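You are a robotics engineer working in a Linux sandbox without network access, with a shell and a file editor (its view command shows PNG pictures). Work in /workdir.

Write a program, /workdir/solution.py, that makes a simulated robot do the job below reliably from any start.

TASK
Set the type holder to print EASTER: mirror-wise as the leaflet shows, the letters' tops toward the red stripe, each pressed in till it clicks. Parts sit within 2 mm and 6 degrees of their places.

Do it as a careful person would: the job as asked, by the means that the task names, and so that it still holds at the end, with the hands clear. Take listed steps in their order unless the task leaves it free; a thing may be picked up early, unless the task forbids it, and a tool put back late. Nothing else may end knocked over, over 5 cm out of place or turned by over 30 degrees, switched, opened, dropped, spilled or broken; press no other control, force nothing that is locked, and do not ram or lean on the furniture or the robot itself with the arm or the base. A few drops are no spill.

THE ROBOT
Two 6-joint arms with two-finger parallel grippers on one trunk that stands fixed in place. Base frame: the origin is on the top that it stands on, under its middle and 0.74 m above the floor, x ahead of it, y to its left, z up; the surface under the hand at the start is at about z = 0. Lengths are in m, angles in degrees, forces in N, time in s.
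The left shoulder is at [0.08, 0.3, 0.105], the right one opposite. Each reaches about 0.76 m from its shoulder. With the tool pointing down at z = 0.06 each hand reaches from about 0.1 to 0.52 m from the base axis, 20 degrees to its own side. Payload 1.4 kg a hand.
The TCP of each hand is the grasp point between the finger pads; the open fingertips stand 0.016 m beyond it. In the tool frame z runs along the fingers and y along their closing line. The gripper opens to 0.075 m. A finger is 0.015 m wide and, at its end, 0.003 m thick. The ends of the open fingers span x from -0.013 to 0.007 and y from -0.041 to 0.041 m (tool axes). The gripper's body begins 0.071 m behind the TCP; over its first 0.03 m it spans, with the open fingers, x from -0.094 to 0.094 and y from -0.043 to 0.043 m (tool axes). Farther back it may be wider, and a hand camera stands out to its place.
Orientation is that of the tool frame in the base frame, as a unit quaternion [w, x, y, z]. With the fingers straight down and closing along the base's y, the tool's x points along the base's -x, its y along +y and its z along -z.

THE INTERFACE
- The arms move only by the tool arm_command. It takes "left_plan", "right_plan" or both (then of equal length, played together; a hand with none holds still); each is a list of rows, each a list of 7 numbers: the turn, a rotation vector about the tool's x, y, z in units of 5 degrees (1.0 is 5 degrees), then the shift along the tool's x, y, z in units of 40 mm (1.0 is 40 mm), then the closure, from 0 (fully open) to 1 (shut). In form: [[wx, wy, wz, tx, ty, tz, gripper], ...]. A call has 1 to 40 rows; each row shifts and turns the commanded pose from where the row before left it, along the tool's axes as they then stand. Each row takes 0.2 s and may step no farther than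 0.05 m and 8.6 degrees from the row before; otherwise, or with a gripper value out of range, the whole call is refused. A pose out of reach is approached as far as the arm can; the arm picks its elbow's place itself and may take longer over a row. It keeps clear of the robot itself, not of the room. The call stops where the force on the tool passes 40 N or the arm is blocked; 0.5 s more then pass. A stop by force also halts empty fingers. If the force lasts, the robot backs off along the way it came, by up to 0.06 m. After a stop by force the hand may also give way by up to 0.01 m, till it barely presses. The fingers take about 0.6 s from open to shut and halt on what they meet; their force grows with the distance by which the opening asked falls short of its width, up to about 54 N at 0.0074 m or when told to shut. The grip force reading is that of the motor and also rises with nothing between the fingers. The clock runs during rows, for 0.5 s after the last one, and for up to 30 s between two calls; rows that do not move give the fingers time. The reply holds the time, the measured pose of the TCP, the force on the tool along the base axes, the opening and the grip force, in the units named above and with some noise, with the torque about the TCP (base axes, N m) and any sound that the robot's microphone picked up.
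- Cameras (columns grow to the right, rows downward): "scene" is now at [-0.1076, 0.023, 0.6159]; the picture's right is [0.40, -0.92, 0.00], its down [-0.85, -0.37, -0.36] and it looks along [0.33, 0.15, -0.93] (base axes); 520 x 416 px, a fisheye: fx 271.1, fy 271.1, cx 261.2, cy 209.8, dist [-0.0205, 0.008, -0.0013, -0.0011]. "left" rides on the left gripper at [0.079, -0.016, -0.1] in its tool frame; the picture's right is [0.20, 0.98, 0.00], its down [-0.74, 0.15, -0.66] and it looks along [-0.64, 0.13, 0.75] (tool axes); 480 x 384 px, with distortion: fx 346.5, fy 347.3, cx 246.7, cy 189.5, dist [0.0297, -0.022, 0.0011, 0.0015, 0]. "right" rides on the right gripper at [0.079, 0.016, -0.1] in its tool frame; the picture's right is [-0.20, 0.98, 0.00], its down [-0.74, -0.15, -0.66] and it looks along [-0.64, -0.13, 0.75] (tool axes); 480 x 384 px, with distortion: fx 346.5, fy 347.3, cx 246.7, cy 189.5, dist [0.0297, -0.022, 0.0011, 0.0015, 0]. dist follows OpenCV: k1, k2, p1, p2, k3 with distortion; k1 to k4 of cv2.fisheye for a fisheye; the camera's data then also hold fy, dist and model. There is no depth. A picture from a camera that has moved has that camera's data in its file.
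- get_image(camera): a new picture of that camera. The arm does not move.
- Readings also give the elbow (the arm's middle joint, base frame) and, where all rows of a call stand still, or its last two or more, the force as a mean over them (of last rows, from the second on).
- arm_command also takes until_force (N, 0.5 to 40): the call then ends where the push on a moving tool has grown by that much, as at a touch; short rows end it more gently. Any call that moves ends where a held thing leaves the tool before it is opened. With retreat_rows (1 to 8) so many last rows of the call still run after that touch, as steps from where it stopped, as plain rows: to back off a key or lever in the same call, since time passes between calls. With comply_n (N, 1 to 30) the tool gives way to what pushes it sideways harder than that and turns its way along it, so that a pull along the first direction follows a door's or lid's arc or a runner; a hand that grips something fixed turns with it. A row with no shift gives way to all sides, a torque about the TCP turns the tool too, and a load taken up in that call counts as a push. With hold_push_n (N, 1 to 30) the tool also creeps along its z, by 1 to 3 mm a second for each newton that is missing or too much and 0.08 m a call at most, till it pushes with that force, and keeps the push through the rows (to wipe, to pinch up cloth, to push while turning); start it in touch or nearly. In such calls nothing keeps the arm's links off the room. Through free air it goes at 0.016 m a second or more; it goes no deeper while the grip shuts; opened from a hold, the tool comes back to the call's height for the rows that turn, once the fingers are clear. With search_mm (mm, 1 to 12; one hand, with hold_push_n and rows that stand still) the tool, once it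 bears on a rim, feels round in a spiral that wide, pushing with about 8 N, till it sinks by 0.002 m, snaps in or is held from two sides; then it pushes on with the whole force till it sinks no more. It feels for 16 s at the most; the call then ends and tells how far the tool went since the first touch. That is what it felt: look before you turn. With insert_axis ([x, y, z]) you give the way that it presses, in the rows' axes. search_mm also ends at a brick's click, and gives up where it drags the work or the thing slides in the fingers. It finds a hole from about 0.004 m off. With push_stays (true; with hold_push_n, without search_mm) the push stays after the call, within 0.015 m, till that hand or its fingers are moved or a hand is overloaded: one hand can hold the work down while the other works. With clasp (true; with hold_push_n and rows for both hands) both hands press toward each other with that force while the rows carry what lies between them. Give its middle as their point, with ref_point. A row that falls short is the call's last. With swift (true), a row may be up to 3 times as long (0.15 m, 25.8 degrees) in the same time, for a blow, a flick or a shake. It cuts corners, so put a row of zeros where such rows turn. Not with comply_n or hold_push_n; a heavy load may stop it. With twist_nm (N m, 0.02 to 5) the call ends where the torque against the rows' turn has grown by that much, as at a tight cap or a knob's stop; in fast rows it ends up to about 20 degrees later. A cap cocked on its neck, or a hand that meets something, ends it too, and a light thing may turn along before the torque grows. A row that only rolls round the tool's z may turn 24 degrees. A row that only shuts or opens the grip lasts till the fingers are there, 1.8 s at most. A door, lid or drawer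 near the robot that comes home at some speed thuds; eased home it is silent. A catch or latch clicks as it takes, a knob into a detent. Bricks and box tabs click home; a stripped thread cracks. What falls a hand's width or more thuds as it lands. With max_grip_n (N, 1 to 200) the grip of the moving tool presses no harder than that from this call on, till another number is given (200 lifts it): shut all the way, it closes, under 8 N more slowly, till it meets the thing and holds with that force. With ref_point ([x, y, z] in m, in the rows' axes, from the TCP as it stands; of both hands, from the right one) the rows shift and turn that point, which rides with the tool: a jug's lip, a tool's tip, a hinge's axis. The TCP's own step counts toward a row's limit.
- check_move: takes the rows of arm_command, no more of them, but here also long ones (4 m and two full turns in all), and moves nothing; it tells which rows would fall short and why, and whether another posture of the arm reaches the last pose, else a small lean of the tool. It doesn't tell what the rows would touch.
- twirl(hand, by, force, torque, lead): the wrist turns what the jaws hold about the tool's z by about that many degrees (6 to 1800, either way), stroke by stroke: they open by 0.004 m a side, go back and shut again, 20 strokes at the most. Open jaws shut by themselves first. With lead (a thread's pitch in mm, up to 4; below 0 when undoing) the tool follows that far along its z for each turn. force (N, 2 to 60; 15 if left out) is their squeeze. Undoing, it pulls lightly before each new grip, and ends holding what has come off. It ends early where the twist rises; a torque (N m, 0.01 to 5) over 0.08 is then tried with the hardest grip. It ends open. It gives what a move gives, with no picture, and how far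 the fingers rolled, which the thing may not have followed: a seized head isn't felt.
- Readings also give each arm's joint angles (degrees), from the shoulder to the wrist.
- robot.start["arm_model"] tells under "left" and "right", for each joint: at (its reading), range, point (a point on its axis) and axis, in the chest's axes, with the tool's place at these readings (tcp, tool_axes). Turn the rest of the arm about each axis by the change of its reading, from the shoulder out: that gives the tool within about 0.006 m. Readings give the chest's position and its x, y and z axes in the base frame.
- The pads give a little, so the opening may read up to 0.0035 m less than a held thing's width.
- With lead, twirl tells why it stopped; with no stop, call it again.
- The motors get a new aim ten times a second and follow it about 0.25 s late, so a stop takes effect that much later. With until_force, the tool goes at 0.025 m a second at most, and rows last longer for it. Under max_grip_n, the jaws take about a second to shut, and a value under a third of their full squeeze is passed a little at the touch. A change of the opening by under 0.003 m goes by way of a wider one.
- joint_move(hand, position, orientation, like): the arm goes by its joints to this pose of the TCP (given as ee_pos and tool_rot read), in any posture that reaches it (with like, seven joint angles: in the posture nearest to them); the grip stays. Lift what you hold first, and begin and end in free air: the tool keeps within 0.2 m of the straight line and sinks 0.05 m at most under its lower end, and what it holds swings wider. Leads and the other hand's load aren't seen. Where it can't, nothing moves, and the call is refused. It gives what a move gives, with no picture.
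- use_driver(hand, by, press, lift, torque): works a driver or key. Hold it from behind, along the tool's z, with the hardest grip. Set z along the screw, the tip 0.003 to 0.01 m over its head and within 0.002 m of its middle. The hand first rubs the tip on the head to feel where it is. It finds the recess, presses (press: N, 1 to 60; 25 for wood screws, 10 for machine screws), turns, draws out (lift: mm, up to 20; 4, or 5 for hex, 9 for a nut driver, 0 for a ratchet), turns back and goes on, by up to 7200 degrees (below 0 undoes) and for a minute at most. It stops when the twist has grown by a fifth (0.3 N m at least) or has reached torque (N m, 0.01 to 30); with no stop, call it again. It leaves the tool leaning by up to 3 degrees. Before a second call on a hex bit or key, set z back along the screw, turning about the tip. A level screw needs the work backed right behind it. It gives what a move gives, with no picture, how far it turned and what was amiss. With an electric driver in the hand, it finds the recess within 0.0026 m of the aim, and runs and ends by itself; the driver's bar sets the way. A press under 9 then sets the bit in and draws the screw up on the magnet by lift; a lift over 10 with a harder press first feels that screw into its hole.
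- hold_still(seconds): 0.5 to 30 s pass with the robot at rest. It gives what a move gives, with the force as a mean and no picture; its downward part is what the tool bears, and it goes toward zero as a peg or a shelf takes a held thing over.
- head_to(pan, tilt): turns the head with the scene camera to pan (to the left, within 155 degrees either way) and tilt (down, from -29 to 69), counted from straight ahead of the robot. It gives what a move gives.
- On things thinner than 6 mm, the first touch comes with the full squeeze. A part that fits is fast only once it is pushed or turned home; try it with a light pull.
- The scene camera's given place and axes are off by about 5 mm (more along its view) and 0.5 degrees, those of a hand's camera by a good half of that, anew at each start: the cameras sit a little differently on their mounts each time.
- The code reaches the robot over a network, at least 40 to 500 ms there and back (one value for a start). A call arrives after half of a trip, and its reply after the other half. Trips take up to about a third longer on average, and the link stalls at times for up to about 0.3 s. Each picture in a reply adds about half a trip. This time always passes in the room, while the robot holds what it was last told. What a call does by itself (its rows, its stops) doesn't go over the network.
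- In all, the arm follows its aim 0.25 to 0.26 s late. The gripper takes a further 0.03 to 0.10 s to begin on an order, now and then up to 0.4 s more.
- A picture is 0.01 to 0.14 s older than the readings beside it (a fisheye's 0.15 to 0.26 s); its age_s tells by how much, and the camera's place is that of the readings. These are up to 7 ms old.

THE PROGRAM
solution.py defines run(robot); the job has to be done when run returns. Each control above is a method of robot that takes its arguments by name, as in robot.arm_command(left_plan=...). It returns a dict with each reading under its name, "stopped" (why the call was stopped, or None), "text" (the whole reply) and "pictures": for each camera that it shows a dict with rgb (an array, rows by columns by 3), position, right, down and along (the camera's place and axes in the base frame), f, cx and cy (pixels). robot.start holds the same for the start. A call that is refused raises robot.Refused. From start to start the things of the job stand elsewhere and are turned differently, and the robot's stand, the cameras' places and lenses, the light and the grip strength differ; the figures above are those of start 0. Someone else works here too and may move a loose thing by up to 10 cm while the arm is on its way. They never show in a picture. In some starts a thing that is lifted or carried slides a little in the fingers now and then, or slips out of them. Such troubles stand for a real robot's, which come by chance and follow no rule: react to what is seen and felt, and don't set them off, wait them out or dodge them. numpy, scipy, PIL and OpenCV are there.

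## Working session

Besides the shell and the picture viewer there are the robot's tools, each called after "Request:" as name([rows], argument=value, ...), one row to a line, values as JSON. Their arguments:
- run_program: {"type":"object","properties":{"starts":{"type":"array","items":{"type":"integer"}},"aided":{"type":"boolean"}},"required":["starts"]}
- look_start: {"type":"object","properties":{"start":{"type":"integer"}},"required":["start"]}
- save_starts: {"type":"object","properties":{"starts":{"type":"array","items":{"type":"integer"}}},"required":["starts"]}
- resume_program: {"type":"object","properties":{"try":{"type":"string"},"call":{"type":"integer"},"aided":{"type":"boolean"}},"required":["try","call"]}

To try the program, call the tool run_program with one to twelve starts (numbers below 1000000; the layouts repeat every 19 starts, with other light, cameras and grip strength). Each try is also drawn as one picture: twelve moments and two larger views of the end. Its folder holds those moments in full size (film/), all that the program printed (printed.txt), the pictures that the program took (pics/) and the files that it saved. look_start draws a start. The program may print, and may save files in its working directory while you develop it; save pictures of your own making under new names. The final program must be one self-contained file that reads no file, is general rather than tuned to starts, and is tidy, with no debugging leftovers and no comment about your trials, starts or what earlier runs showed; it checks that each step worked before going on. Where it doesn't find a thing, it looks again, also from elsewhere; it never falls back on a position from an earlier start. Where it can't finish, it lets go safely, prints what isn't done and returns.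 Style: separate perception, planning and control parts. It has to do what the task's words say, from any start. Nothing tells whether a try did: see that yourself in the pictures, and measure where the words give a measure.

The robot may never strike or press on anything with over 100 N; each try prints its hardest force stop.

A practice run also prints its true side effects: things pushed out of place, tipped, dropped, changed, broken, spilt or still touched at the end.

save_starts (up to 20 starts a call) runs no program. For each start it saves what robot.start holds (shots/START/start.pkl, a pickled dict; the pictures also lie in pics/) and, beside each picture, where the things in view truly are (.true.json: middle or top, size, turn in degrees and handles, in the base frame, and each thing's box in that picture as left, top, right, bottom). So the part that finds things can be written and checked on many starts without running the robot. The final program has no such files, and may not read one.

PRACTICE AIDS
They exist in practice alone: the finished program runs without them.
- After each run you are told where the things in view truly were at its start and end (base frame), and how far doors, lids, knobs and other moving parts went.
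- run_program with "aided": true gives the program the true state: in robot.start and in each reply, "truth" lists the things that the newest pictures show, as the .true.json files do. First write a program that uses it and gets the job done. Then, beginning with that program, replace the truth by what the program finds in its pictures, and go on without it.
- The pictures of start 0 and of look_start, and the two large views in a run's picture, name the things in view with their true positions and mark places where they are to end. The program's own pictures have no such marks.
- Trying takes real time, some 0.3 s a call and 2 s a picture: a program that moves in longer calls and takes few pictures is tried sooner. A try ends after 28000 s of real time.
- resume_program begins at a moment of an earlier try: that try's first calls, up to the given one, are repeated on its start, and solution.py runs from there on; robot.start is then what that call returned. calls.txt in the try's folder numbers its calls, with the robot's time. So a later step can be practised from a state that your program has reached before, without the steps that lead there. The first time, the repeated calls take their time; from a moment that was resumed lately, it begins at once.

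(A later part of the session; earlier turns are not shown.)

```bash
cd /workdir; cat dev/p2_models.py; cat dev/t31.py dev/t32.py dev/t33.py
```

```text
# ======================================================================================
# The shapes of the things and of the hand.
# ======================================================================================


@dataclass
class Edges:
    """Points on an object's edges; cue names the picture channel that rises toward inward, or is "any"."""

    points: np.ndarray
    along: np.ndarray
    inward: np.ndarray
    cue: np.ndarray

    def __add__(self, other):
        return Edges(*(np.concatenate(pair) for pair in zip(vars(self).values(), vars(other).values())))

    def __getitem__(self, chosen):
        return Edges(*(values[chosen] for values in vars(self).values()))

    def shifted(self, offset):
        return Edges(self.points + offset, self.along, self.inward, self.cue)


def joined(parts):
    return functools.reduce(Edges.__add__, parts)


def line_edges(start, end, inward, cue, spacing=1.5 * MM, trim=1.0 * MM):
    start, end = np.asarray(start, float), np.asarray(end, float)
    length, along = np.linalg.norm(end - start), unit(end - start)
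    steps = np.linspace(trim, length - trim, max(2, int(length / spacing)))
    count = (len(steps), 1)
    return Edges(start + steps[:, None] * along, np.tile(along, count), np.tile(inward, count),
                 np.full(len(steps), cue, "U8"))


def rectangle_edges(centre, half_size, cue, sign=1, spacing=1.5 * MM):
    """A level rectangle whose cue is higher inside (sign 1) or outside (sign -1)."""
    corners = centre + np.array([[1, 1, 0], [-1, 1, 0], [-1, -1, 0], [1, -1, 0]]) * [*half_size, 0]
    return joined(line_edges(a, b, sign * unit(centre - (a + b) / 2), cue, spacing)
                  for a, b in zip(corners, np.roll(corners, -1, 0)))


# The holder's frame: origin in the middle of its top, y toward the red stripe, z up.
WORD = "EASTER"
HOLDER_HALF = np.array([95, 28]) * MM
HOLDER_HEIGHT = 22 * MM
BOARD_THICKNESS = 6 * MM
BOARD_HALF = np.array([280, 120]) * MM
HOLDER_TOP = BOARD_THICKNESS + HOLDER_HEIGHT
SLOT_HALF = np.array([11.4, 14.4]) * MM
SLOT_DEPTH = 8 * MM
STRIPE_MIDDLE = np.array([0, 21.6, 0.1]) * MM
STRIPE_HALF = np.array([81, 3.5]) * MM
# Type is set from right to left, so that its print reads from left to right.
SLOT_MIDDLES = np.array([[27 * MM * ((len(WORD) - 1) / 2 - i), 0, 0] for i in range(len(WORD))])

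STRIPE_EDGES = rectangle_edges(STRIPE_MIDDLE, STRIPE_HALF, "red", spacing=2 * MM)
HOLDER_EDGES = (STRIPE_EDGES + rectangle_edges(np.zeros(3), HOLDER_HALF, "light", spacing=2.5 * MM)
                + joined(rectangle_edges(middle, SLOT_HALF, "light", -1, 2.5 * MM) for middle in SLOT_MIDDLES))

BOARD_EDGES = (rectangle_edges(np.zeros(3), BOARD_HALF, "grey", spacing=8 * MM)
               + rectangle_edges(np.zeros(3), BOARD_HALF, "dark", spacing=16 * MM))

# The leaflet's frame: origin in the middle of its foot, y toward its back.
LEAFLET_SIZE = np.array([420, 297]) * MM
LEAFLET_LEAN = 63
LEAFLET_FOOT = [((-0.21, 0, 0), (0.21, 0, 0), Y), ((-0.21, 0, 0), (-0.22, 0.07, 0), X),
                ((0.21, 0, 0), (0.22, 0.07, 0), -X)]
LEAFLET_EDGES = joined(line_edges(*line, cue, spacing=8 * MM) for cue in ("grey", "light") for line in LEAFLET_FOOT)

# A block's frame: origin in its middle, y toward the letter's top, z out of the letter's face.
BLOCK_HALF = np.array([11, 14, 13.5]) * MM
BODY_BOX = (-BLOCK_HALF, np.array([11, 14, 10.55]) * MM)
PAD_BOX = (np.array([-10, -13, 10.55]) * MM, np.array([10, 13, 12.85]) * MM)
GLYPH_TOP = 13.65 * MM
STROKE_RADIUS = 1.4 * MM
BODY_ROUNDING = 0.5 * MM
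BLOCK_CORNERS = box_corners(-BLOCK_HALF, BLOCK_HALF)
ROUGH_BLOCK_HALF = np.array([22, 22, 15]) * MM
# The six ways to rest, upright first.
RESTING = [np.eye(4), turn(Y, 90), turn(Y, -90), turn(X, 90), turn(X, -90), turn(Y, 180)]
LEANING = [turn(axis, angle) @ rest for rest in RESTING for axis in (X, Y) for angle in (-28, 28)]
# Body colours as log(red / green) and log(green / blue). Y and P are spare letters.
BODY_CHROMA = {"E": (0.17, 0.90), "A": (0.42, -0.14), "S": (-0.35, -0.30), "T": (-0.50, 0.63),
               "R": (0.25, -0.43), "Y": (0.88, 0.05), "P": (0.57, 0.57)}
WOOD_CHROMA = np.array([0.22, 0.39])


def arc(centre, radii, start, end):
    angles = np.radians(np.linspace(start, end, 20))
    return [tuple(point) for point in centre + radii * np.c_[np.cos(angles), np.sin(angles)]]


# The middle lines of the mirrored letters, in mm.
GLYPHS = {
    "E": [[(-5, 9), (5, 9), (5, -9), (-5, -9)], [(5, 0), (-3.3, 0)]],
    "A": [[(-6.5, -9), (0, 9), (6.5, -9)], [(-4.5, -3.5), (4.5, -3.5)]],
    "S": [arc((0, 4.5), (5.1, 4.5), 152, -90) + arc((0, -4.5), (5.1, 4.5), 90, 332)[1:]],
    "T": [[(-6.3, 9), (6.3, 9)], [(0, 9), (0, -9)]],
    "R": [[(5, -9), (5, 9)] + arc((-0.3, 4.2), (5.2, 4.8), 90, 270) + [(5, -0.6)], [(0, -0.6), (-6, -9)]],
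    "Y": [[(-6, 9), (0, 0), (6, 9)], [(0, 0), (0, -9)]],
    "P": [[(5, -9), (5, 9)] + arc((-0.3, 4), (5.2, 5), 90, 270) + [(5, -1)]],
}
TURNABLE = "S"  # reads the same after half a turn
UNKNOWN = "?"  # the letter of a block whose colour did not show


def stroke_offsets(letter, points):
    """The way from the nearest middle line of a letter to each point."""
    lines = [np.array(stroke) * MM for stroke in GLYPHS[letter]]
    starts = np.concatenate([line[:-1] for line in lines])
    runs = np.concatenate([np.diff(line, axis=0) for line in lines])
    offsets = points[:, None] - starts
    offsets = offsets - np.clip(np.sum(offsets * runs, 2) / np.sum(runs * runs, 1), 0, 1)[..., None] * runs
    return offsets[np.arange(len(points)), np.argmin(np.linalg.norm(offsets, axis=2), 1)]


@functools.cache
def glyph_outline(letter):
    """Points on a letter's outline and their outward normals."""
    grid = np.stack(np.meshgrid(*(np.arange(-half, half, 0.1 * MM) for half in PAD_BOX[1][:2])), -1)
    inked = np.linalg.norm(stroke_offsets(letter, grid.reshape(-1, 2)), axis=1) < STROKE_RADIUS
    contours = cv2.findContours(inked.reshape(grid.shape[:2]).astype(np.uint8), cv2.RETR_LIST,
                                cv2.CHAIN_APPROX_NONE)[0]
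    columns, rows = np.concatenate([contour[::9, 0] for contour in contours]).T
    offsets = stroke_offsets(letter, grid[rows, columns])
    points = grid[rows, columns] - offsets + STROKE_RADIUS * unit(offsets)
    return np.pad(points, ((0, 0), (0, 1))), np.pad(unit(offsets), ((0, 0), (0, 1)))


@functools.cache
def glyph_probes(letter):
    """Pairs of points across a letter's outline: the ones on the letter, and the ones beside it."""
    points, normals = glyph_outline(letter)
    pairs = points + (GLYPH_TOP - 0.4 * MM) * Z + np.multiply.outer([-1.1 * MM, 1.3 * MM], normals)
    return pairs[:, np.linalg.norm(stroke_offsets(letter, pairs[1, :, :2]), axis=1) > STROKE_RADIUS + MM]


def glyph_edges(letter, eye):
    """The outline of the raised letter as it is seen from a point in the block's frame."""
    points, normals = glyph_outline(letter)
    heights = np.where(normals @ eye > 0, PAD_BOX[1][2], GLYPH_TOP)
    return Edges(points + heights[:, None] * Z, np.cross(normals, Z), -normals, np.full(len(points), "dark", "U8"))


def face_shown(pose):
    """The cosine of the angle under which a camera sees the letter of a block at this pose."""
    return unit(inverse(pose)[:3, 3] - GLYPH_TOP * Z)[2]


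def body_lines(letter, eye):
    """The outline and the creases of the coloured body, as seen from a point in the block's frame."""
    middle, half = np.mean(BODY_BOX, 0), (BODY_BOX[1] - BODY_BOX[0]) / 2
    for along, first, second in ((X, Y, Z), (Y, X, Z), (Z, X, Y)):
        for a, b in itertools.product((first, -first), (second, -second)):
            point = middle + (a + b) * half
            facing = unit(eye - point) @ np.array([a, b]).T
            if facing[1] > 0 and b[2] > 0:
                continue
            if facing.prod() < 0:
                outward = unit(np.cross(along, eye - point))
                outward, cue = outward * np.sign(outward @ (a + b)), letter
            elif facing.min() > 0.2:
                outward, cue = unit(a + b), "any"
            else:
                continue
            point = point + BODY_ROUNDING * (outward - a - b)
            yield line_edges(point - along * half, point + along * half, -outward, cue, trim=2 * MM)


def pad_lines(letter, eye):
    """The edges of the pale pad under the letter, as seen from a point in the block's frame."""
    half = PAD_BOX[1]
    for outward, along in ((X, Y), (-X, Y), (Y, X), (-Y, X)):
        top, foot = (outward + Z) * half, outward * half + Z * PAD_BOX[0]
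        side_shown, top_shown = unit(eye - top) @ np.array([outward, Z]).T
        if side_shown > 0.15 and eye[2] > foot[2]:
            yield line_edges(foot - along * half, foot + along * half, outward, letter)
        if side_shown > 0.5 and -0.7 * side_shown < top_shown < 0.2:
            yield line_edges(top - along * half, top + along * half, -Z, "any", spacing=MM)
        if side_shown < 0 and top_shown > 0.25:
            yield line_edges(top - along * half, top + along * half, -outward, "light")


def block_edges(letter, pose):
    """The edges that a camera sees of a block at this pose in its frame."""
    eye = inverse(pose)[:3, 3]
    lines = [*body_lines(letter, eye), *pad_lines(letter, eye)]
    if face_shown(pose) > 0.25:
        lines.append(glyph_edges(letter, eye))
    return joined(lines)


def half_height(pose):
    """How far a block at this pose reaches below its middle."""
    return np.abs(pose[..., 2, :3]) @ BLOCK_HALF


def rested(pose):
    """A block's pose set flat on its lowest face, unless the block clearly leans."""
    tilt = np.cross(unit(pose[:3, :3] @ np.round(pose[2, :3])), Z)
    angle = np.degrees(np.arcsin(np.linalg.norm(tilt)))
    return turn(unit(tilt), angle, pose[:3, 3]) @ pose if angle < 7 else pose


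def seated_pose(holder, slot):
    return holder @ shift(SLOT_MIDDLES[slot] + (BLOCK_HALF[2] - SLOT_DEPTH) * Z)


# A finger as cross-sections (z, least x, most x, inner y, outer y), y counted from its pad.
FINGER_SECTIONS = np.array([[16, -6, 7, 0, 3], [8, -13, 7, 0, 4], [-11, -36, 7, 0, 7.5],
                            [-48, -85, 8, 3, 27], [-62, -90, 8, 5, 27]]) * MM
FINGER_TIP = FINGER_SECTIONS[0, 0]
FINGER_APEX = np.array([6.5, 1.7, 15.8]) * MM  # the point of a finger that its camera sees outermost
FULL_OPENING = 75 * MM
HAND_BODY = (np.array([-90, -46, -100]) * MM, np.array([12, 46, -62]) * MM)
CAMERA_BODY = (np.array([-14, -14, -18]) * MM, np.array([14, 14, 2]) * MM)
WRIST_BODY = (np.array([-40, -35, -35]) * MM, np.array([115, 35, 90]) * MM)  # outward, sideways, up
# The robot's own fixed parts as boxes: the head's pole with its foot, and each arm's plate and turntable.
ROBOT_BOXES = [(shift([0, y, 0]) @ shift(x * X), np.array(half) * MM) for x, y, half in (
    (0, 0, (28, 28, 700)), (0, 0, (45, 45, 50)), (0.06, 0.3, (36, 100, 12)), (0.06, -0.3, (36, 100, 12)),
    (0.06, 0.3, (40, 40, 140)), (0.06, -0.3, (40, 40, 140)))]


def finger_parts(opening):
    """The corners of convex pieces that make up both fingers, in the tool's frame."""
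    parts = []
    for side in (1, -1):
        rings = [[[x, side * (opening / 2 + y), z] for x in (back, front) for y in (inner, outer)]
                 for z, back, front, inner, outer in FINGER_SECTIONS]
        parts += [np.array(lower + upper) for lower, upper in zip(rings, rings[1:])]
    return parts


@functools.cache
def hand_points(opening):
    """Points all over the edges of the fingers and of the gripper's body, in the tool's frame."""
    heights = np.r_[np.linspace(16, -11, 7), np.linspace(-17, -62, 7)] * MM
    sections = [np.interp(-heights, -FINGER_SECTIONS[:, 0], column) for column in FINGER_SECTIONS.T]
    fingers = [[x, side * (opening / 2 + y), z] for z, back, front, inner, outer in zip(*sections)
               for x in (back, front) for y in (inner, outer) for side in (1, -1)]
    return np.r_[fingers, box_grid(*HAND_BODY, (5, 6, 2))]


# ======================================================================================
# What is known of the table.
# ======================================================================================


@dataclass(eq=False)
class Block:
    """A loose block. It is exact once a hand has seen it close up, and read if its letter showed."""

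    letter: str
    pose: np.ndarray
    exact: bool = False
    read: bool = False
    quality: float = 0.0

    @property
    def place(self):
        return self.pose[:3, 3]


@dataclass
class World:
    """The poses of the holder, the board and the leaflet, the loose blocks and the filled slots."""

    holder: np.ndarray = None
    board: np.ndarray = None
    leaflet: np.ndarray = None
    blocks: list = field(default_factory=list)
    filled: set = field(default_factory=set)

    def supports(self):
        """The things on which a block may lie, as boxes: (pose of the middle, half size)."""
        boxes = [(shift(-Z), np.array([3, 3, 1]))]
        for top, half, height in ((self.board, BOARD_HALF, BOARD_THICKNESS), (self.holder, HOLDER_HALF, HOLDER_HEIGHT)):
            if top is not None:
                boxes.append((top @ shift(-height / 2 * Z), np.r_[half, height / 2]))
        return boxes + [(seated_pose(self.holder, slot), BLOCK_HALF) for slot in self.filled]

    def is_in_work_area(self, place):
        return level_distance(place, self.holder[:3, 3]) < 0.5

    def outskirts(self):
        """The bench behind the work area and to its sides, where other things may stand or lean, as boxes."""
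        x, y, half_width = (0.24, 0, 0.42) if self.holder is None else (*self.holder[:2, 3], 0.62)
        corners = [shift([x + 0.4, -1, 0])]
        corners += [shift([x + 0.07, edge, 0]) @ turn(Y, 25) for edge in (y + half_width, y - half_width - 2)]
        return [(corner @ shift([1, 1, 0]), np.ones(3)) for corner in corners]

    def obstacles(self, without=None):
        """All that a hand must keep clear of, as boxes."""
        boxes = self.supports() + self.outskirts()
        boxes += [(block.pose, BLOCK_HALF if block.exact else ROUGH_BLOCK_HALF)
                  for block in self.blocks if block is not without]
        if self.leaflet is not None:
            half = np.r_[LEAFLET_SIZE / 2, 50 * MM]
            boxes.append((self.leaflet @ turn(X, LEAFLET_LEAN) @ shift(half * [0, 1, -1]), half + 10 * MM))
        return boxes

    def floor_height(self, points):
        """The height of the highest support at each point."""
        return np.max([np.all(np.abs(apply(inverse(pose), points))[..., :2] < half[:2], -1) * (pose[2, 3] + half[2])
                       for pose, half in self.supports()], 0)

    def note(self, block):
        """Puts a block that was seen in place of what was thought to lie there."""
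        self.forget(block.place, 20 * MM)
        self.blocks = [other for other in self.blocks if other.exact or other.letter != block.letter
                       or np.linalg.norm(other.place - block.place) > 35 * MM] + [block]

    def forget(self, place, radius):
        self.blocks = [block for block in self.blocks if level_distance(block.place, place) > radius]


def clearances(boxes, points):
    """How far each cloud of points (the last two axes) keeps off each box."""
    points, gaps = np.swapaxes(points, -1, -2).astype(np.float32), []
    for pose, half in boxes:
        back = inverse(pose).astype(np.float32)
        outside = np.abs(back[:3, :3] @ points + back[:3, 3:]) - np.float32(half)[:, None]
        gaps.append(outside.max(-2).min(-1))
    return np.stack(gaps, -1)
from common import *
import inspect as I_
src=open('/workdir/dev/p3_perception.py').read(); a=src.index('def locate_tool'); b=src.index('def face_match')
s=src[a:b].replace('def locate_tool','def lt2').replace("""len(steps) - 10:
            return None""","""len(steps) - 10:
            return 'contrast' if finger-ground<0.3 else 'wide' if np.ptp(columns[end])>24 else 'far'""").replace("""> 12:
        return None""","""> 12:
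        return 'res' if np.abs(solution.fun).max() > 2.5 else 'big%.0f'%np.linalg.norm(solution.x)""")
exec(s)
from collections import Counter
items=[]
for d in sorted(glob.glob('/workdir/runs/018_*')+glob.glob('/workdir/runs/02[01]_*')):
    log=sum([pickle.load(open(f,'rb')) for f in sorted(glob.glob(d+'/log[0-9]*.pkl'))],[])
    st=pickle.load(open(d+'/start.pkl','rb'))
    for side in ('right','left'):
        mount=inverse(toolpose(st,side))@View(st['pictures'][side]).read_pose
        pics=[(0,{**st['pictures'][side],'rgb':cv2.imencode('.png',np.asarray(st['pictures'][side]['rgb']))[1]},st[side+'_finger_gap'],USUAL_WHITE)]+[(e['n'],e['pic'],e['opening'],e['white']) for e in log if e['side']==side and e['opening']>0.072][:9]
        items.append((d.split('/')[-1],side,mount,pics))
pickle.dump(items,open('tips.pkl','wb'))
C=Counter()
for run,side,mount,pics in items:
    out=[]
    for n,p,o,w in pics:
        r=lt2(View({**p,'rgb':cv2.imdecode(p['rgb'],1)},w),inverse(mount),o); out.append(r if isinstance(r,str) else 'OK'); C[out[-1][:3]]+=1
    if out[:5].count('OK')<2 and len(out)>1 or out[0]!='OK': print(run,side[0],*out)
print(C)
from common import *
items=pickle.load(open('tips.pkl','rb'))
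class Mixed:
    def __init__(s,views,how):
        s.project=views[0].project; s.g=how([v.channel('dark')+3*v.channel('grey') for v in views]).astype(np.float32)
    def channel(s,c): return s.g if c=='dark' else 0*s.g
src=open('/workdir/dev/p3_perception.py').read(); a=src.index('def locate_tool'); b=src.index('def face_match')
exec(src[a:b].replace('> 12:','> 18:'))
hows={'mean':lambda x:np.mean(x,0),'min':lambda x:np.min(x,0),'p25':lambda x:np.percentile(x,25,axis=0),'med':lambda x:np.median(x,0)}
res={k:{n:[] for n in (2,3,5,8)} for k in hows}
for run,side,mount,pics in items:
    if len(pics)<6: continue
    V=[View({**p,'rgb':cv2.imdecode(p['rgb'],1)},w) for n,p,o,w in pics]; O=[p[2] for p in pics]; T=inverse(mount)
    single=[r[:3,3] for r in (locate_tool(v,T,o) for v,o in zip(V,O)) if r is not None]
    ref=np.median(single,0) if single else np.full(3,np.nan)
    for k,how in hows.items():
        for n in res[k]:
            r=locate_tool(Mixed(V[:n],how),T,np.mean(O[:n]))
            res[k][n].append((run+side[0],None if r is None else mount[:3,:3]@(r[:3,3]-ref)*1e3,len(single)))
for k in hows:
    for n,rs in res[k].items():
        ok=np.array([r for _,r,c in rs if r is not None and c>=3]); 
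        print(k,n,'fail',sum(r is None for _,r,c in rs),'/',len(rs),'bias',ok.mean(0),'sd',ok.std(0),'big',[(a,np.round(r,1).tolist(),c) for a,r,c in rs if r is not None and np.linalg.norm(r)>2.5][:5] if n>=5 else sum(r is not None and np.linalg.norm(r)>2.5 for a,r,c in rs))
from common import *
items=pickle.load(open('tips.pkl','rb'))
rows=[]
for want in sys.argv[1:]:
    run,side,mount,pics=[i for i in items if i[0].endswith('start'+want[:-1]) and i[1][0]==want[-1]][0]
    row=[]; T=inverse(mount)
    for n,p,o,w in pics[:6]:
        v=View({**p,'rgb':cv2.imdecode(p['rgb'],1)},w); I=bgr(v,3)
        ap=apply(T,[(FINGER_APEX+o/2*Y)*[1,s,1] for s in (1,-1)]); draw(v,ap,I,3,(255,0,0),2)
        r=locate_tool(v,T,o)
        if r is not None: draw(v,apply(r,[(FINGER_APEX+o/2*Y)*[1,s,1] for s in (1,-1)]),I,3,(0,255,0),2)
        for c in v.project(ap):
            x,y=int(c[0]*3),int(c[1]*3); row.append(I[y-100:y+100,x-80:x+80].copy())
        cv2.putText(row[-2],f'{want} {n}',(3,14),0,0.5,(0,0,255),1)
    rows.append(np.hstack(row))
cv2.imwrite('/workdir/view/m.png',np.vstack(rows))
```

```bash
cd /workdir; grep -h -o "heard.*" runs/*/dbg.txt | sed 's/[0-9.]\+/N/g' | sort | uniq -c | sort -rn | head -20; grep -l "pop" runs/*/dbg.txt; grep -n -B14 -A6 "pop" runs/020_start123/dbg.txt | cut -c1-220; cat dev/common.py; cat dev/sum.py; cat dev/ed.py
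```

```text
    424 heard: snap
      4 heard: snap stops so far: N, the hardest at N N
      1 heard: snap'] ["right joints allow a turn about the tool's z of", 'heard']
      1 heard: pop
runs/020_start123/dbg.txt
180-    #118 194s r 8 {'hold_push_n': 1.5} (315,-228,55 y91 p-8) F [-1.4, 2.9, 1.7] gap 27.0 
181-   #119 holder 0.92 248 True
182-   block [-8.3  8.3  0.3  1.9  1.8  6.1] load [ 1.1 -2.2 14.4] face 1.00
183-   corner [-0.3 -0.3  2.8]
184-    #120 198s r 17 {'hold_push_n': 1.5} (312,-222,51 y91 p1) F [0.6, -0.5, 3.3] gap 27.0 
185-  PRESS_HOME
186-    #121 201s r 10 {'hold_push_n': 10} (312,-223,50 y91 p1) F [-0.1, 0.6, 8.9] gap 27.0 
187-   #122 holder 0.97 230 True
188-   block [ 0.7 -0.6  0.  -0.   0.3  2.8] load [ 1.1 -2.2 14.4] face 1.00
189-    #123 204s r 10 {'hold_push_n': 20} (312,-223,49 y91 p1) F [-2.1, 0.7, 19.7] gap 27.0 
190-    #124 206s r 10 {'hold_push_n': 1.5} (312,-223,50 y91 p1) F [-1.1, -0.4, 4.2] gap 27.0 
191-    #125 208s r 2  (310,-223,51 y91 p2) F [-0.3, 0.4, 2.7] gap 33.9 
192-    #126 208s r 2  (310,-223,52 y91 p1) F [-0.2, -0.2, -0.1] gap 33.8 
193-    #127 210s r 2  (311,-222,51 y91 p1) F [-0.2, -0.5, 0.0] gap 27.0  heard: snap
194:    #128 212s r 10 {'hold_push_n': 25} (311,-221,49 y91 p1) F [-2.6, 2.4, 23.1] gap 27.0  heard: pop
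195-    #129 215s r 10 {'hold_push_n': 1.5} (311,-222,50 y91 p1) F [-3.5, 0.1, 4.9] gap 27.0 
196-    #130 216s r 2  (307,-222,51 y91 p1) F [-3.6, 0.6, 5.4] gap 40.8 
197-    #131 218s r 5  (310,-222,72 y91 p1) F [0.2, -0.2, 0.2] gap 40.8 
198-    #133 224s r 26  (216,-455,118 y-45 p0) F [-0.9, 0.6, -0.9] gap 74.9 
199-   travel right (215,-456,120 y-45 p0) True [-0.6  0.3 -0.4 -0.   1.1  1.6]
200-   #134 holder 0.97 324 True
import sys,pickle,glob,time,json,os
sys.path.insert(0,'/workdir/dev')
for f in sorted(glob.glob('/workdir/dev/p[0-9]_*.py')): exec(compile(open(f).read(),f,'exec'),globals())
from mont import mont
np.set_printoptions(precision=2, suppress=True, linewidth=200)
def toolpose(r,h):
    w=r[h+'_tool_rot']; return pose_of(Rotation.from_quat([*w[1:],w[0]]).as_matrix(),r[h+'_ee_pos'])
def truth_of(start):
    return json.load(open(f'/workdir/shots/{start%19}/pics/000_scene.true.json'))['things']
def true_holder(start):
    t=[t for t in truth_of(start) if t['name']=='type holder'][0]
    return shift([*t['centre'][:2],0.028])@turn(Z,t['yaw'])
def draw(v,pts,I,s=1,col=(0,255,0),r=1):
    for p in v.project(pts): cv2.circle(I,(int(round((p[0]+.5)*s-.5)),int(round((p[1]+.5)*s-.5))),r,col,-1)
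def bgr(v,s=1): return cv2.resize(np.clip(v.rgb[:,:,::-1],0,255).astype(np.uint8),None,fx=s,fy=s,interpolation=cv2.INTER_CUBIC)
def tw(T): return pose_twist(T)*[57.3,57.3,57.3,1e3,1e3,1e3]
import sys,glob,re
for d in sorted(sum([glob.glob(f'/workdir/runs/{int(r):03d}_*') for r in sys.argv[1:]],[])):
    t=open(d+'/dbg.txt').read()
    seats=[]
    for part in t.split('  SEAT')[1:]:
        part=re.split(r'  (?:survey|PROOFREAD|FIND)',part)[0]
        side=re.search(r'#\d+ \d+s (\w)',part)
        seats.append('%s%d/%d%s'%(side and side[1],part.count('SLIDE_IN'),part.count('corner'),'' if 'snap' in part else '!')+('x%d'%part.count('steer False') if 'steer False' in part else ''))
    print(d.split('/')[-1],'picks',t.count('  PICK'),'seats',*seats,'learn',*[x for x in re.findall(r'learn (\S+)',t)][3::4],re.findall(r'cpu (\d+)',t))
    seen={}
    for i,l in enumerate(t.split('\n')):
        if l.startswith(('PRINT','Traceback','   check:','   HEARD')) and 'is set' not in l: seen.setdefault(l[:35] if 'check:' in l else l[:130],[]).append(i+1)
    for l,ns in seen.items(): print('    ',len(ns),'x',l,ns[:4])
def edit(p,*pairs):
    p='/workdir/dev/'+p; s=open(p).read()
    for old,new in pairs:
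        if isinstance(old,tuple): a=s.index(old[0]); b=s.index(old[1],a) if old[1] else len(s); s=s[:a]+new+s[b:]
        else:
            assert s.count(old)==1,(p,old,s.count(old)); s=s.replace(old,new)
    open(p,'w').write(s)
```

```bash
cd /workdir; cat dev/p6_plan.py
```

```text
# ======================================================================================
# Planning.
# ======================================================================================

HOVER = 32 * MM  # how far the hand waits above where it takes or leaves a block
CLEAR_HEIGHT = 62 * MM  # above all blocks, also the seated ones
CLOSE_UP, OVERVIEW = 85 * MM, 190 * MM  # the hand's heights for looking
GRIP_SLACK = 14 * MM
ENTRY_LEAN = 7  # about each of its level axes, as a block enters its slot
LANDING = np.array([-2.5 * MM, -2.5 * MM, SLOT_DEPTH + 4 * MM])  # its leading corner, from its seated place
YAWS = np.arange(0, 360, 15)
PITCHES = np.arange(-45, 31, 7.5)
# A grasp is a stand, that is the block's orientation under a hand of yaw 0, and the hand's pitch.
STANDS = np.array([turn(Z, yaw) @ rest for rest in RESTING for yaw in (0, 90, 180, 270)])
GRIPS = tool_pose(np.zeros(3), 0, PITCHES) @ shift(-FINGER_TIP * Z)  # fingertips at the block's middle
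GRASPS = inverse(STANDS)[:, None] @ GRIPS


def stand_index(poses):
    return np.argmax(np.einsum("...ij,sij->...s", poses[..., :3, :3], STANDS[:, :3, :3]), -1)


def grip_width(load):
    """The width between the fingers of a block at this pose in the tool's frame."""
    return 2 * BLOCK_HALF[np.argmax(np.abs(load[1, :3]))]


def strain(arm, boxes, tools, opening, hover=HOVER * Z, least_gap=1.5 * MM):
    """The cost of poses of the tool: 0 with room all round, infinite where one can't be had."""
    joints = arm.joints(tools)
    margin = np.minimum(arm.kinematics.margin(joints), arm.margin(shift(hover) @ tools))
    cost, usable = np.full(margin.shape, np.inf), margin > 1.5
    if np.any(usable):
        gaps = clearances(boxes + arm.fixtures(), arm.points(joints[usable], opening))
        tightness = np.where(gaps > least_gap, (np.maximum(0, 10 - gaps / MM) / 6) ** 2, np.inf).sum(-1)
        cost[usable] = tightness + (np.maximum(0, 11 - margin[usable]) / 8) ** 2
    return cost


def pitch_cost(pitch):
    return (pitch / 60) ** 2


@functools.cache
def releases(stand, pitch):
    """Ways to let go of a grasp: (the stand that the block falls into, the hand's pitch, cost)."""
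    ways = []
    for roll, (index, released) in itertools.product((0, 90, -90), enumerate(PITCHES)):
        lean = abs(released - PITCHES[pitch] - roll)
        if lean <= (30 if roll else 15):
            ways.append((stand_index(turn(Y, roll) @ STANDS[stand]), index, 4 * (lean / 30) ** 3))
    return ways


class Planner:
    """The cheapest way from a loose block to its slot.

    A block that a hand can't seat as it lies is put down and taken anew: to turn it, to roll it
    onto another face, or to pass it to the other hand.
    """

    REGRASP = 2.0  # the cost of putting the block down and taking it anew

    def __init__(self, world, arms, letter, slot, place, block=None):
        self.world, self.arms = world, arms
        self.boxes = world.obstacles(without=block)
        self.seats = seated_pose(world.holder, slot) @ turn(Z, np.array([0, 180] if letter in TURNABLE else [0]))
        self.spots = self.free_spots()
        detours = sum(np.linalg.norm(self.spots - end, axis=1) for end in (place, self.seats[0, :3, 3]))
        stances = (shift(self.spots + 11 * MM * Z)[:, None] @ turn(Z, YAWS))[:, :, None] @ GRIPS
        self.stance_costs = {side: strain(arm, self.boxes, stances, 2 * BLOCK_HALF[1] + GRIP_SLACK)
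                             + pitch_cost(PITCHES) + detours[:, None, None] / 4 for side, arm in arms.items()}
        seating = {side: np.full(GRASPS.shape[:2], np.inf) for side in arms}
        for side, stand in itertools.product(arms, range(4)):
            seating[side][stand] = self.seating_costs(side, inverse(GRASPS[stand])).min(0)
        # What is left to pay with the block held in each grasp, and with it lying at each spot.
        self.held_costs = seating
        for _ in range(5):
            self.lying_costs = self.costs_of_lying()
            self.held_costs = {side: np.minimum(seating[side], self.costs_of_putting_down(side)) for side in arms}

    def free_spots(self):
        """Places with a flat floor and room round them."""
        spots = box_grid([0.10, -0.36, 0], [0.46, 0.36, 0], (10, 19, 1))
        spots[:, 2] = self.world.floor_height(spots)
        around = spots[:, None] + box_grid([-30 * MM, -30 * MM, 5 * MM], [30 * MM, 30 * MM, 5 * MM], (5, 5, 1))
        flat = np.ptp(self.world.floor_height(around), axis=1) < MM
        free = clearances(self.boxes + ROBOT_BOXES, around).min(1) > 2 * MM
        return spots[flat & free & (spots[:, 2] < HOLDER_TOP - MM)]

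    def seating_costs(self, side, loads):
        """For each seat, the costs of setting in a block that is at these poses in the tool's frame."""
        tools = self.seats[:, None] @ inverse(loads)
        leans = np.degrees(np.arccos(np.clip(-tools[..., 2, 2], -1, 1)))
        costs = strain(self.arms[side], self.boxes, shift(2 * MM * Z) @ tools, grip_width(loads[0]) + 4 * MM)
        return np.where(leans < 36, costs + 4 * pitch_cost(leans), np.inf)

    def costs_of_lying(self):
        """By stand, spot and the yaw of the hand that left the block there."""
        costs = np.inf
        for side, quarter in itertools.product(self.arms, range(4)):
            stances = np.roll(self.stance_costs[side], -quarter * len(YAWS) // 4, 1)
            held = self.held_costs[side][stand_index(turn(Z, -90 * quarter) @ STANDS)]
            costs = np.minimum(costs, (stances + held[:, None, None]).min(-1))
        return costs + self.REGRASP

    def costs_of_putting_down(self, side):
        """By the stand and the pitch of the grasp in which this hand holds the block."""
        cheapest = (self.stance_costs[side] + self.lying_costs[..., None]).min((1, 2), initial=np.inf)
        return np.array([[min(cheapest[falls, released] + cost for falls, released, cost in releases(stand, pitch))
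                          for pitch in range(len(PITCHES))] for stand in range(len(STANDS))])

    def grasps(self, block):
        """The ways to take a block: (cost, side, tool in the block's frame, the way up)."""
        options = []
        for side, stand in itertools.product(self.arms, range(len(STANDS))):
            up = block.pose[:3, :3] @ STANDS[stand, 2, :3]
            if up[2] > 0.65:
                opening = grip_width(inverse(GRASPS[stand, 0])) + GRIP_SLACK
                costs = strain(self.arms[side], self.boxes, block.pose @ GRASPS[stand], opening, HOVER * up)
                costs += pitch_cost(PITCHES) + self.held_costs[side][stand]
                options += [(cost, side, grasp, up) for cost, grasp in zip(costs, GRASPS[stand]) if cost < np.inf]
        return options

    def destinations(self, side, load):
        """Where to bring a block that is at load in the tool's frame: (cost, its pose, is a seat)."""
        misfits = pose_gap(GRASPS.reshape(-1, 4, 4), inverse(load))[1]
        stand, pitch = np.unravel_index(np.argmin(misfits), GRASPS.shape[:2])
        slid = max(0, np.linalg.norm(load[:3, 3] - FINGER_TIP * Z) - 5 * MM) / MM
        seating = self.seating_costs(side, load[None])[:, 0]
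        options = [(cost + slid, seat, True) for cost, seat in zip(seating, self.seats)]
        for falls, released, extra in releases(stand, pitch):
            stances = self.stance_costs[side][..., released]
            costs = stances + extra + np.minimum(self.lying_costs[falls], 1000)
            for spot, yaw in zip(*np.unravel_index(np.argsort(costs, None)[:8], costs.shape)):
                pose = turn(Z, YAWS[yaw]) @ turn(Y, PITCHES[released] - PITCHES[pitch]) @ STANDS[stand]
                options.append((costs[spot, yaw], shift(self.spots[spot] + half_height(pose) * Z) @ pose, False))
        return [option for option in options if option[0] < np.inf]


class Chooser:
    """Puts options in the order of their costs; with each setback it departs more from that order."""

    def __init__(self):
        self.setbacks = 0
        self.random = np.random.default_rng(0)

    def ranked(self, options):
        """Options are tuples that begin with their cost, which is left off."""
        spread = 0.8 * max(0, min(self.setbacks, 6) - 1)
        return [option[1:] for option in sorted(options, key=lambda option: option[0] + spread * self.random.random())]


def viewpoints(arm, world, pose, height):
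    """Poses from which a hand's camera sees a thing at this pose, best also its upper face, with their costs.

    The camera looks down at a slant, as only the sides of an upright block show its colour.
    """
    place = pose[:3, 3]
    yaws, pitches, heights, rises = box_grid([0, -30, height, 0], [345, 15, 1.3 * height, 0.29], (24, 4, 2, 3)).T
    tools = tool_pose(heights[:, None] * Z, yaws, pitches)
    cameras = tools @ inverse(arm.tool_in_camera)
    rays = unit(cameras[:, :3, 2] - rises[:, None] * cameras[:, :3, 1])
    distances = (place[2] - cameras[:, 2, 3]) / rays[:, 2]
    tools[:, :2, 3] = (place - cameras[:, :3, 3] - distances[:, None] * rays)[:, :2]
    sight_lines = place - np.linspace(0.2, 1, 9)[:, None] * (distances[:, None] * rays)[:, None]
    costs = strain(arm, world.obstacles(), tools, FULL_OPENING, 0 * Z, least_gap=12 * MM)
    costs += 12 * distances + pitch_cost(pitches)
    costs += 6 * np.maximum(0, 0.5 + rays @ pose[:3, 2]) + 25 * np.maximum(0, -0.91 - rays[:, 2])
    costs += np.maximum(0, 3 - clearances(arm.fixtures(), sight_lines).min(1) / (10 * MM))
    return tools[costs < np.inf], costs[costs < np.inf]


def novelty_cost(tools, earlier):
    """Is high for poses that look the same way as earlier ones did."""
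    return sum(np.maximum(0, 1.6 - pose_gap(tools, other)[1] / 90) ** 2 for other in earlier)


def park_pose(arm):
    """Off to the arm's own side, out of the scene camera's view of the table."""
    foot = arm.kinematics.points[0]
    azimuth = 50 * np.sign(foot[1])
    return tool_pose(apply(turn(Z, azimuth), 0.18 * X) + [*foot[:2], 0.12], azimuth)


def joint_path(arm, waypoints, step):
    """Postures at most step and 7 degrees apart, from the first waypoint through the others."""
    path = [waypoints[0]]
    for start, end in zip(waypoints, waypoints[1:]):
        tools = arm.kinematics.forward(np.linspace(start, end, 11))
        distances, angles = pose_gap(tools[:-1], tools[1:])
        steps = max(1, int(np.ceil(10 * max(distances.max() / step, angles.max() / 7))))
        path += list(np.linspace(start, end, 1 + steps)[1:])


def plan_routes(arm, world, start, end, opening, load):
    """Ways that keep above all blocks and clear of the rest, each as four postures.

    Each further way begins and ends otherwise than those before it, if it can.
    """
    boxes = world.obstacles() + arm.fixtures()
    foot = arm.kinematics.points[0]
    home = arm.joints(tool_pose([foot[0] + 0.19, 0.74 * foot[1], 0.12], 0))

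    def sweep(first, second):
        return arm.points(joint_path(arm, [first, second], 12 * MM), opening, load)

    def retreats(joints):
        """Higher postures on the way home, each with the room on the way there."""
        shares, rises = np.array([(0, 0), (0, 20), (0.12, 0), (0.25, 10), (0.5, 10), (1, 0)]).T
        postures = joints + shares[:, None] * (home - joints) * [1, 1, 1, 1, 1, 0]
        lacks = np.maximum(0, CLEAR_HEIGHT - arm.points(postures, opening, load)[..., 2].min(-1))
        postures = arm.joints(shift((lacks + rises * MM)[:, None] * Z) @ arm.tool(postures))
        postures = [*postures[arm.kinematics.margin(postures) > 1], joints]
        return [(via, clearances(boxes, sweep(joints, via)).min()) for via in postures]

    @functools.cache
    def room(pair):
        (out, out_room), (into, into_room) = exits[pair[0]], entries[pair[1]]
        # An end that is tight in itself only must not get tighter.
        ends = min(out_room + max(0, 15 * MM - exits[-1][1]), into_room + max(0, 15 * MM - entries[-1][1]))
        points = sweep(out, into)
        headroom = max(points[..., 2].min() - CLEAR_HEIGHT + 18 * MM, 3 * MM)
        return min(ends, headroom, clearances(boxes, points).min())

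    exits, entries = retreats(start), retreats(end)
    pairs = sorted(itertools.product(range(len(exits)), range(len(entries))), key=sum)
    while pairs:
        best = next((pair for pair in pairs if room(pair) > 13 * MM), None) or max(pairs, key=room)
        if room(best) <= 0:
            return
        yield start, exits[best[0]][0], entries[best[1]][0], end
        pairs.remove(best)
        pairs.sort(key=lambda pair: np.equal(pair, best).sum())


def leaning(corner, offset, share=1.0):
    """A block's pose in the frame of its seat, with one lower corner (two signs) leading.

    offset is where that corner is from its seated place, counted toward the corner and up.
    """
    about, lean = BLOCK_HALF * [*corner, -1], share * ENTRY_LEAN
    tilt = turn(Y, lean * corner[0], about) @ turn(X, -lean * corner[1], about)
    return shift(np.multiply(offset, [*corner, 1])) @ tilt


def corner_offset(corner, pose):
    """The offset, as in leaning, of a block at this pose in the frame of its seat."""
    point = BLOCK_HALF * [*corner, -1]
    return (apply(pose, point) - point) * [*corner, 1]


def entry_corners(arm, world, seat, load):
    """The corners by which a held block can enter its slot, best first; away from seated ones it lands more freely."""
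    corners = box_grid([-1, -1], [1, 1], (2, 2))
    poses = seat @ np.array([leaning(corner, LANDING) for corner in corners])
    costs = strain(arm, world.obstacles(), poses @ inverse(load), grip_width(load), 10 * MM * Z)
    costs += 2 * ((corners[:, 0] * (seat[:3, 0] @ world.holder[:3, 0])) < 0)
    return [corners[index] for index in np.argsort(costs) if costs[index] < np.inf]
```

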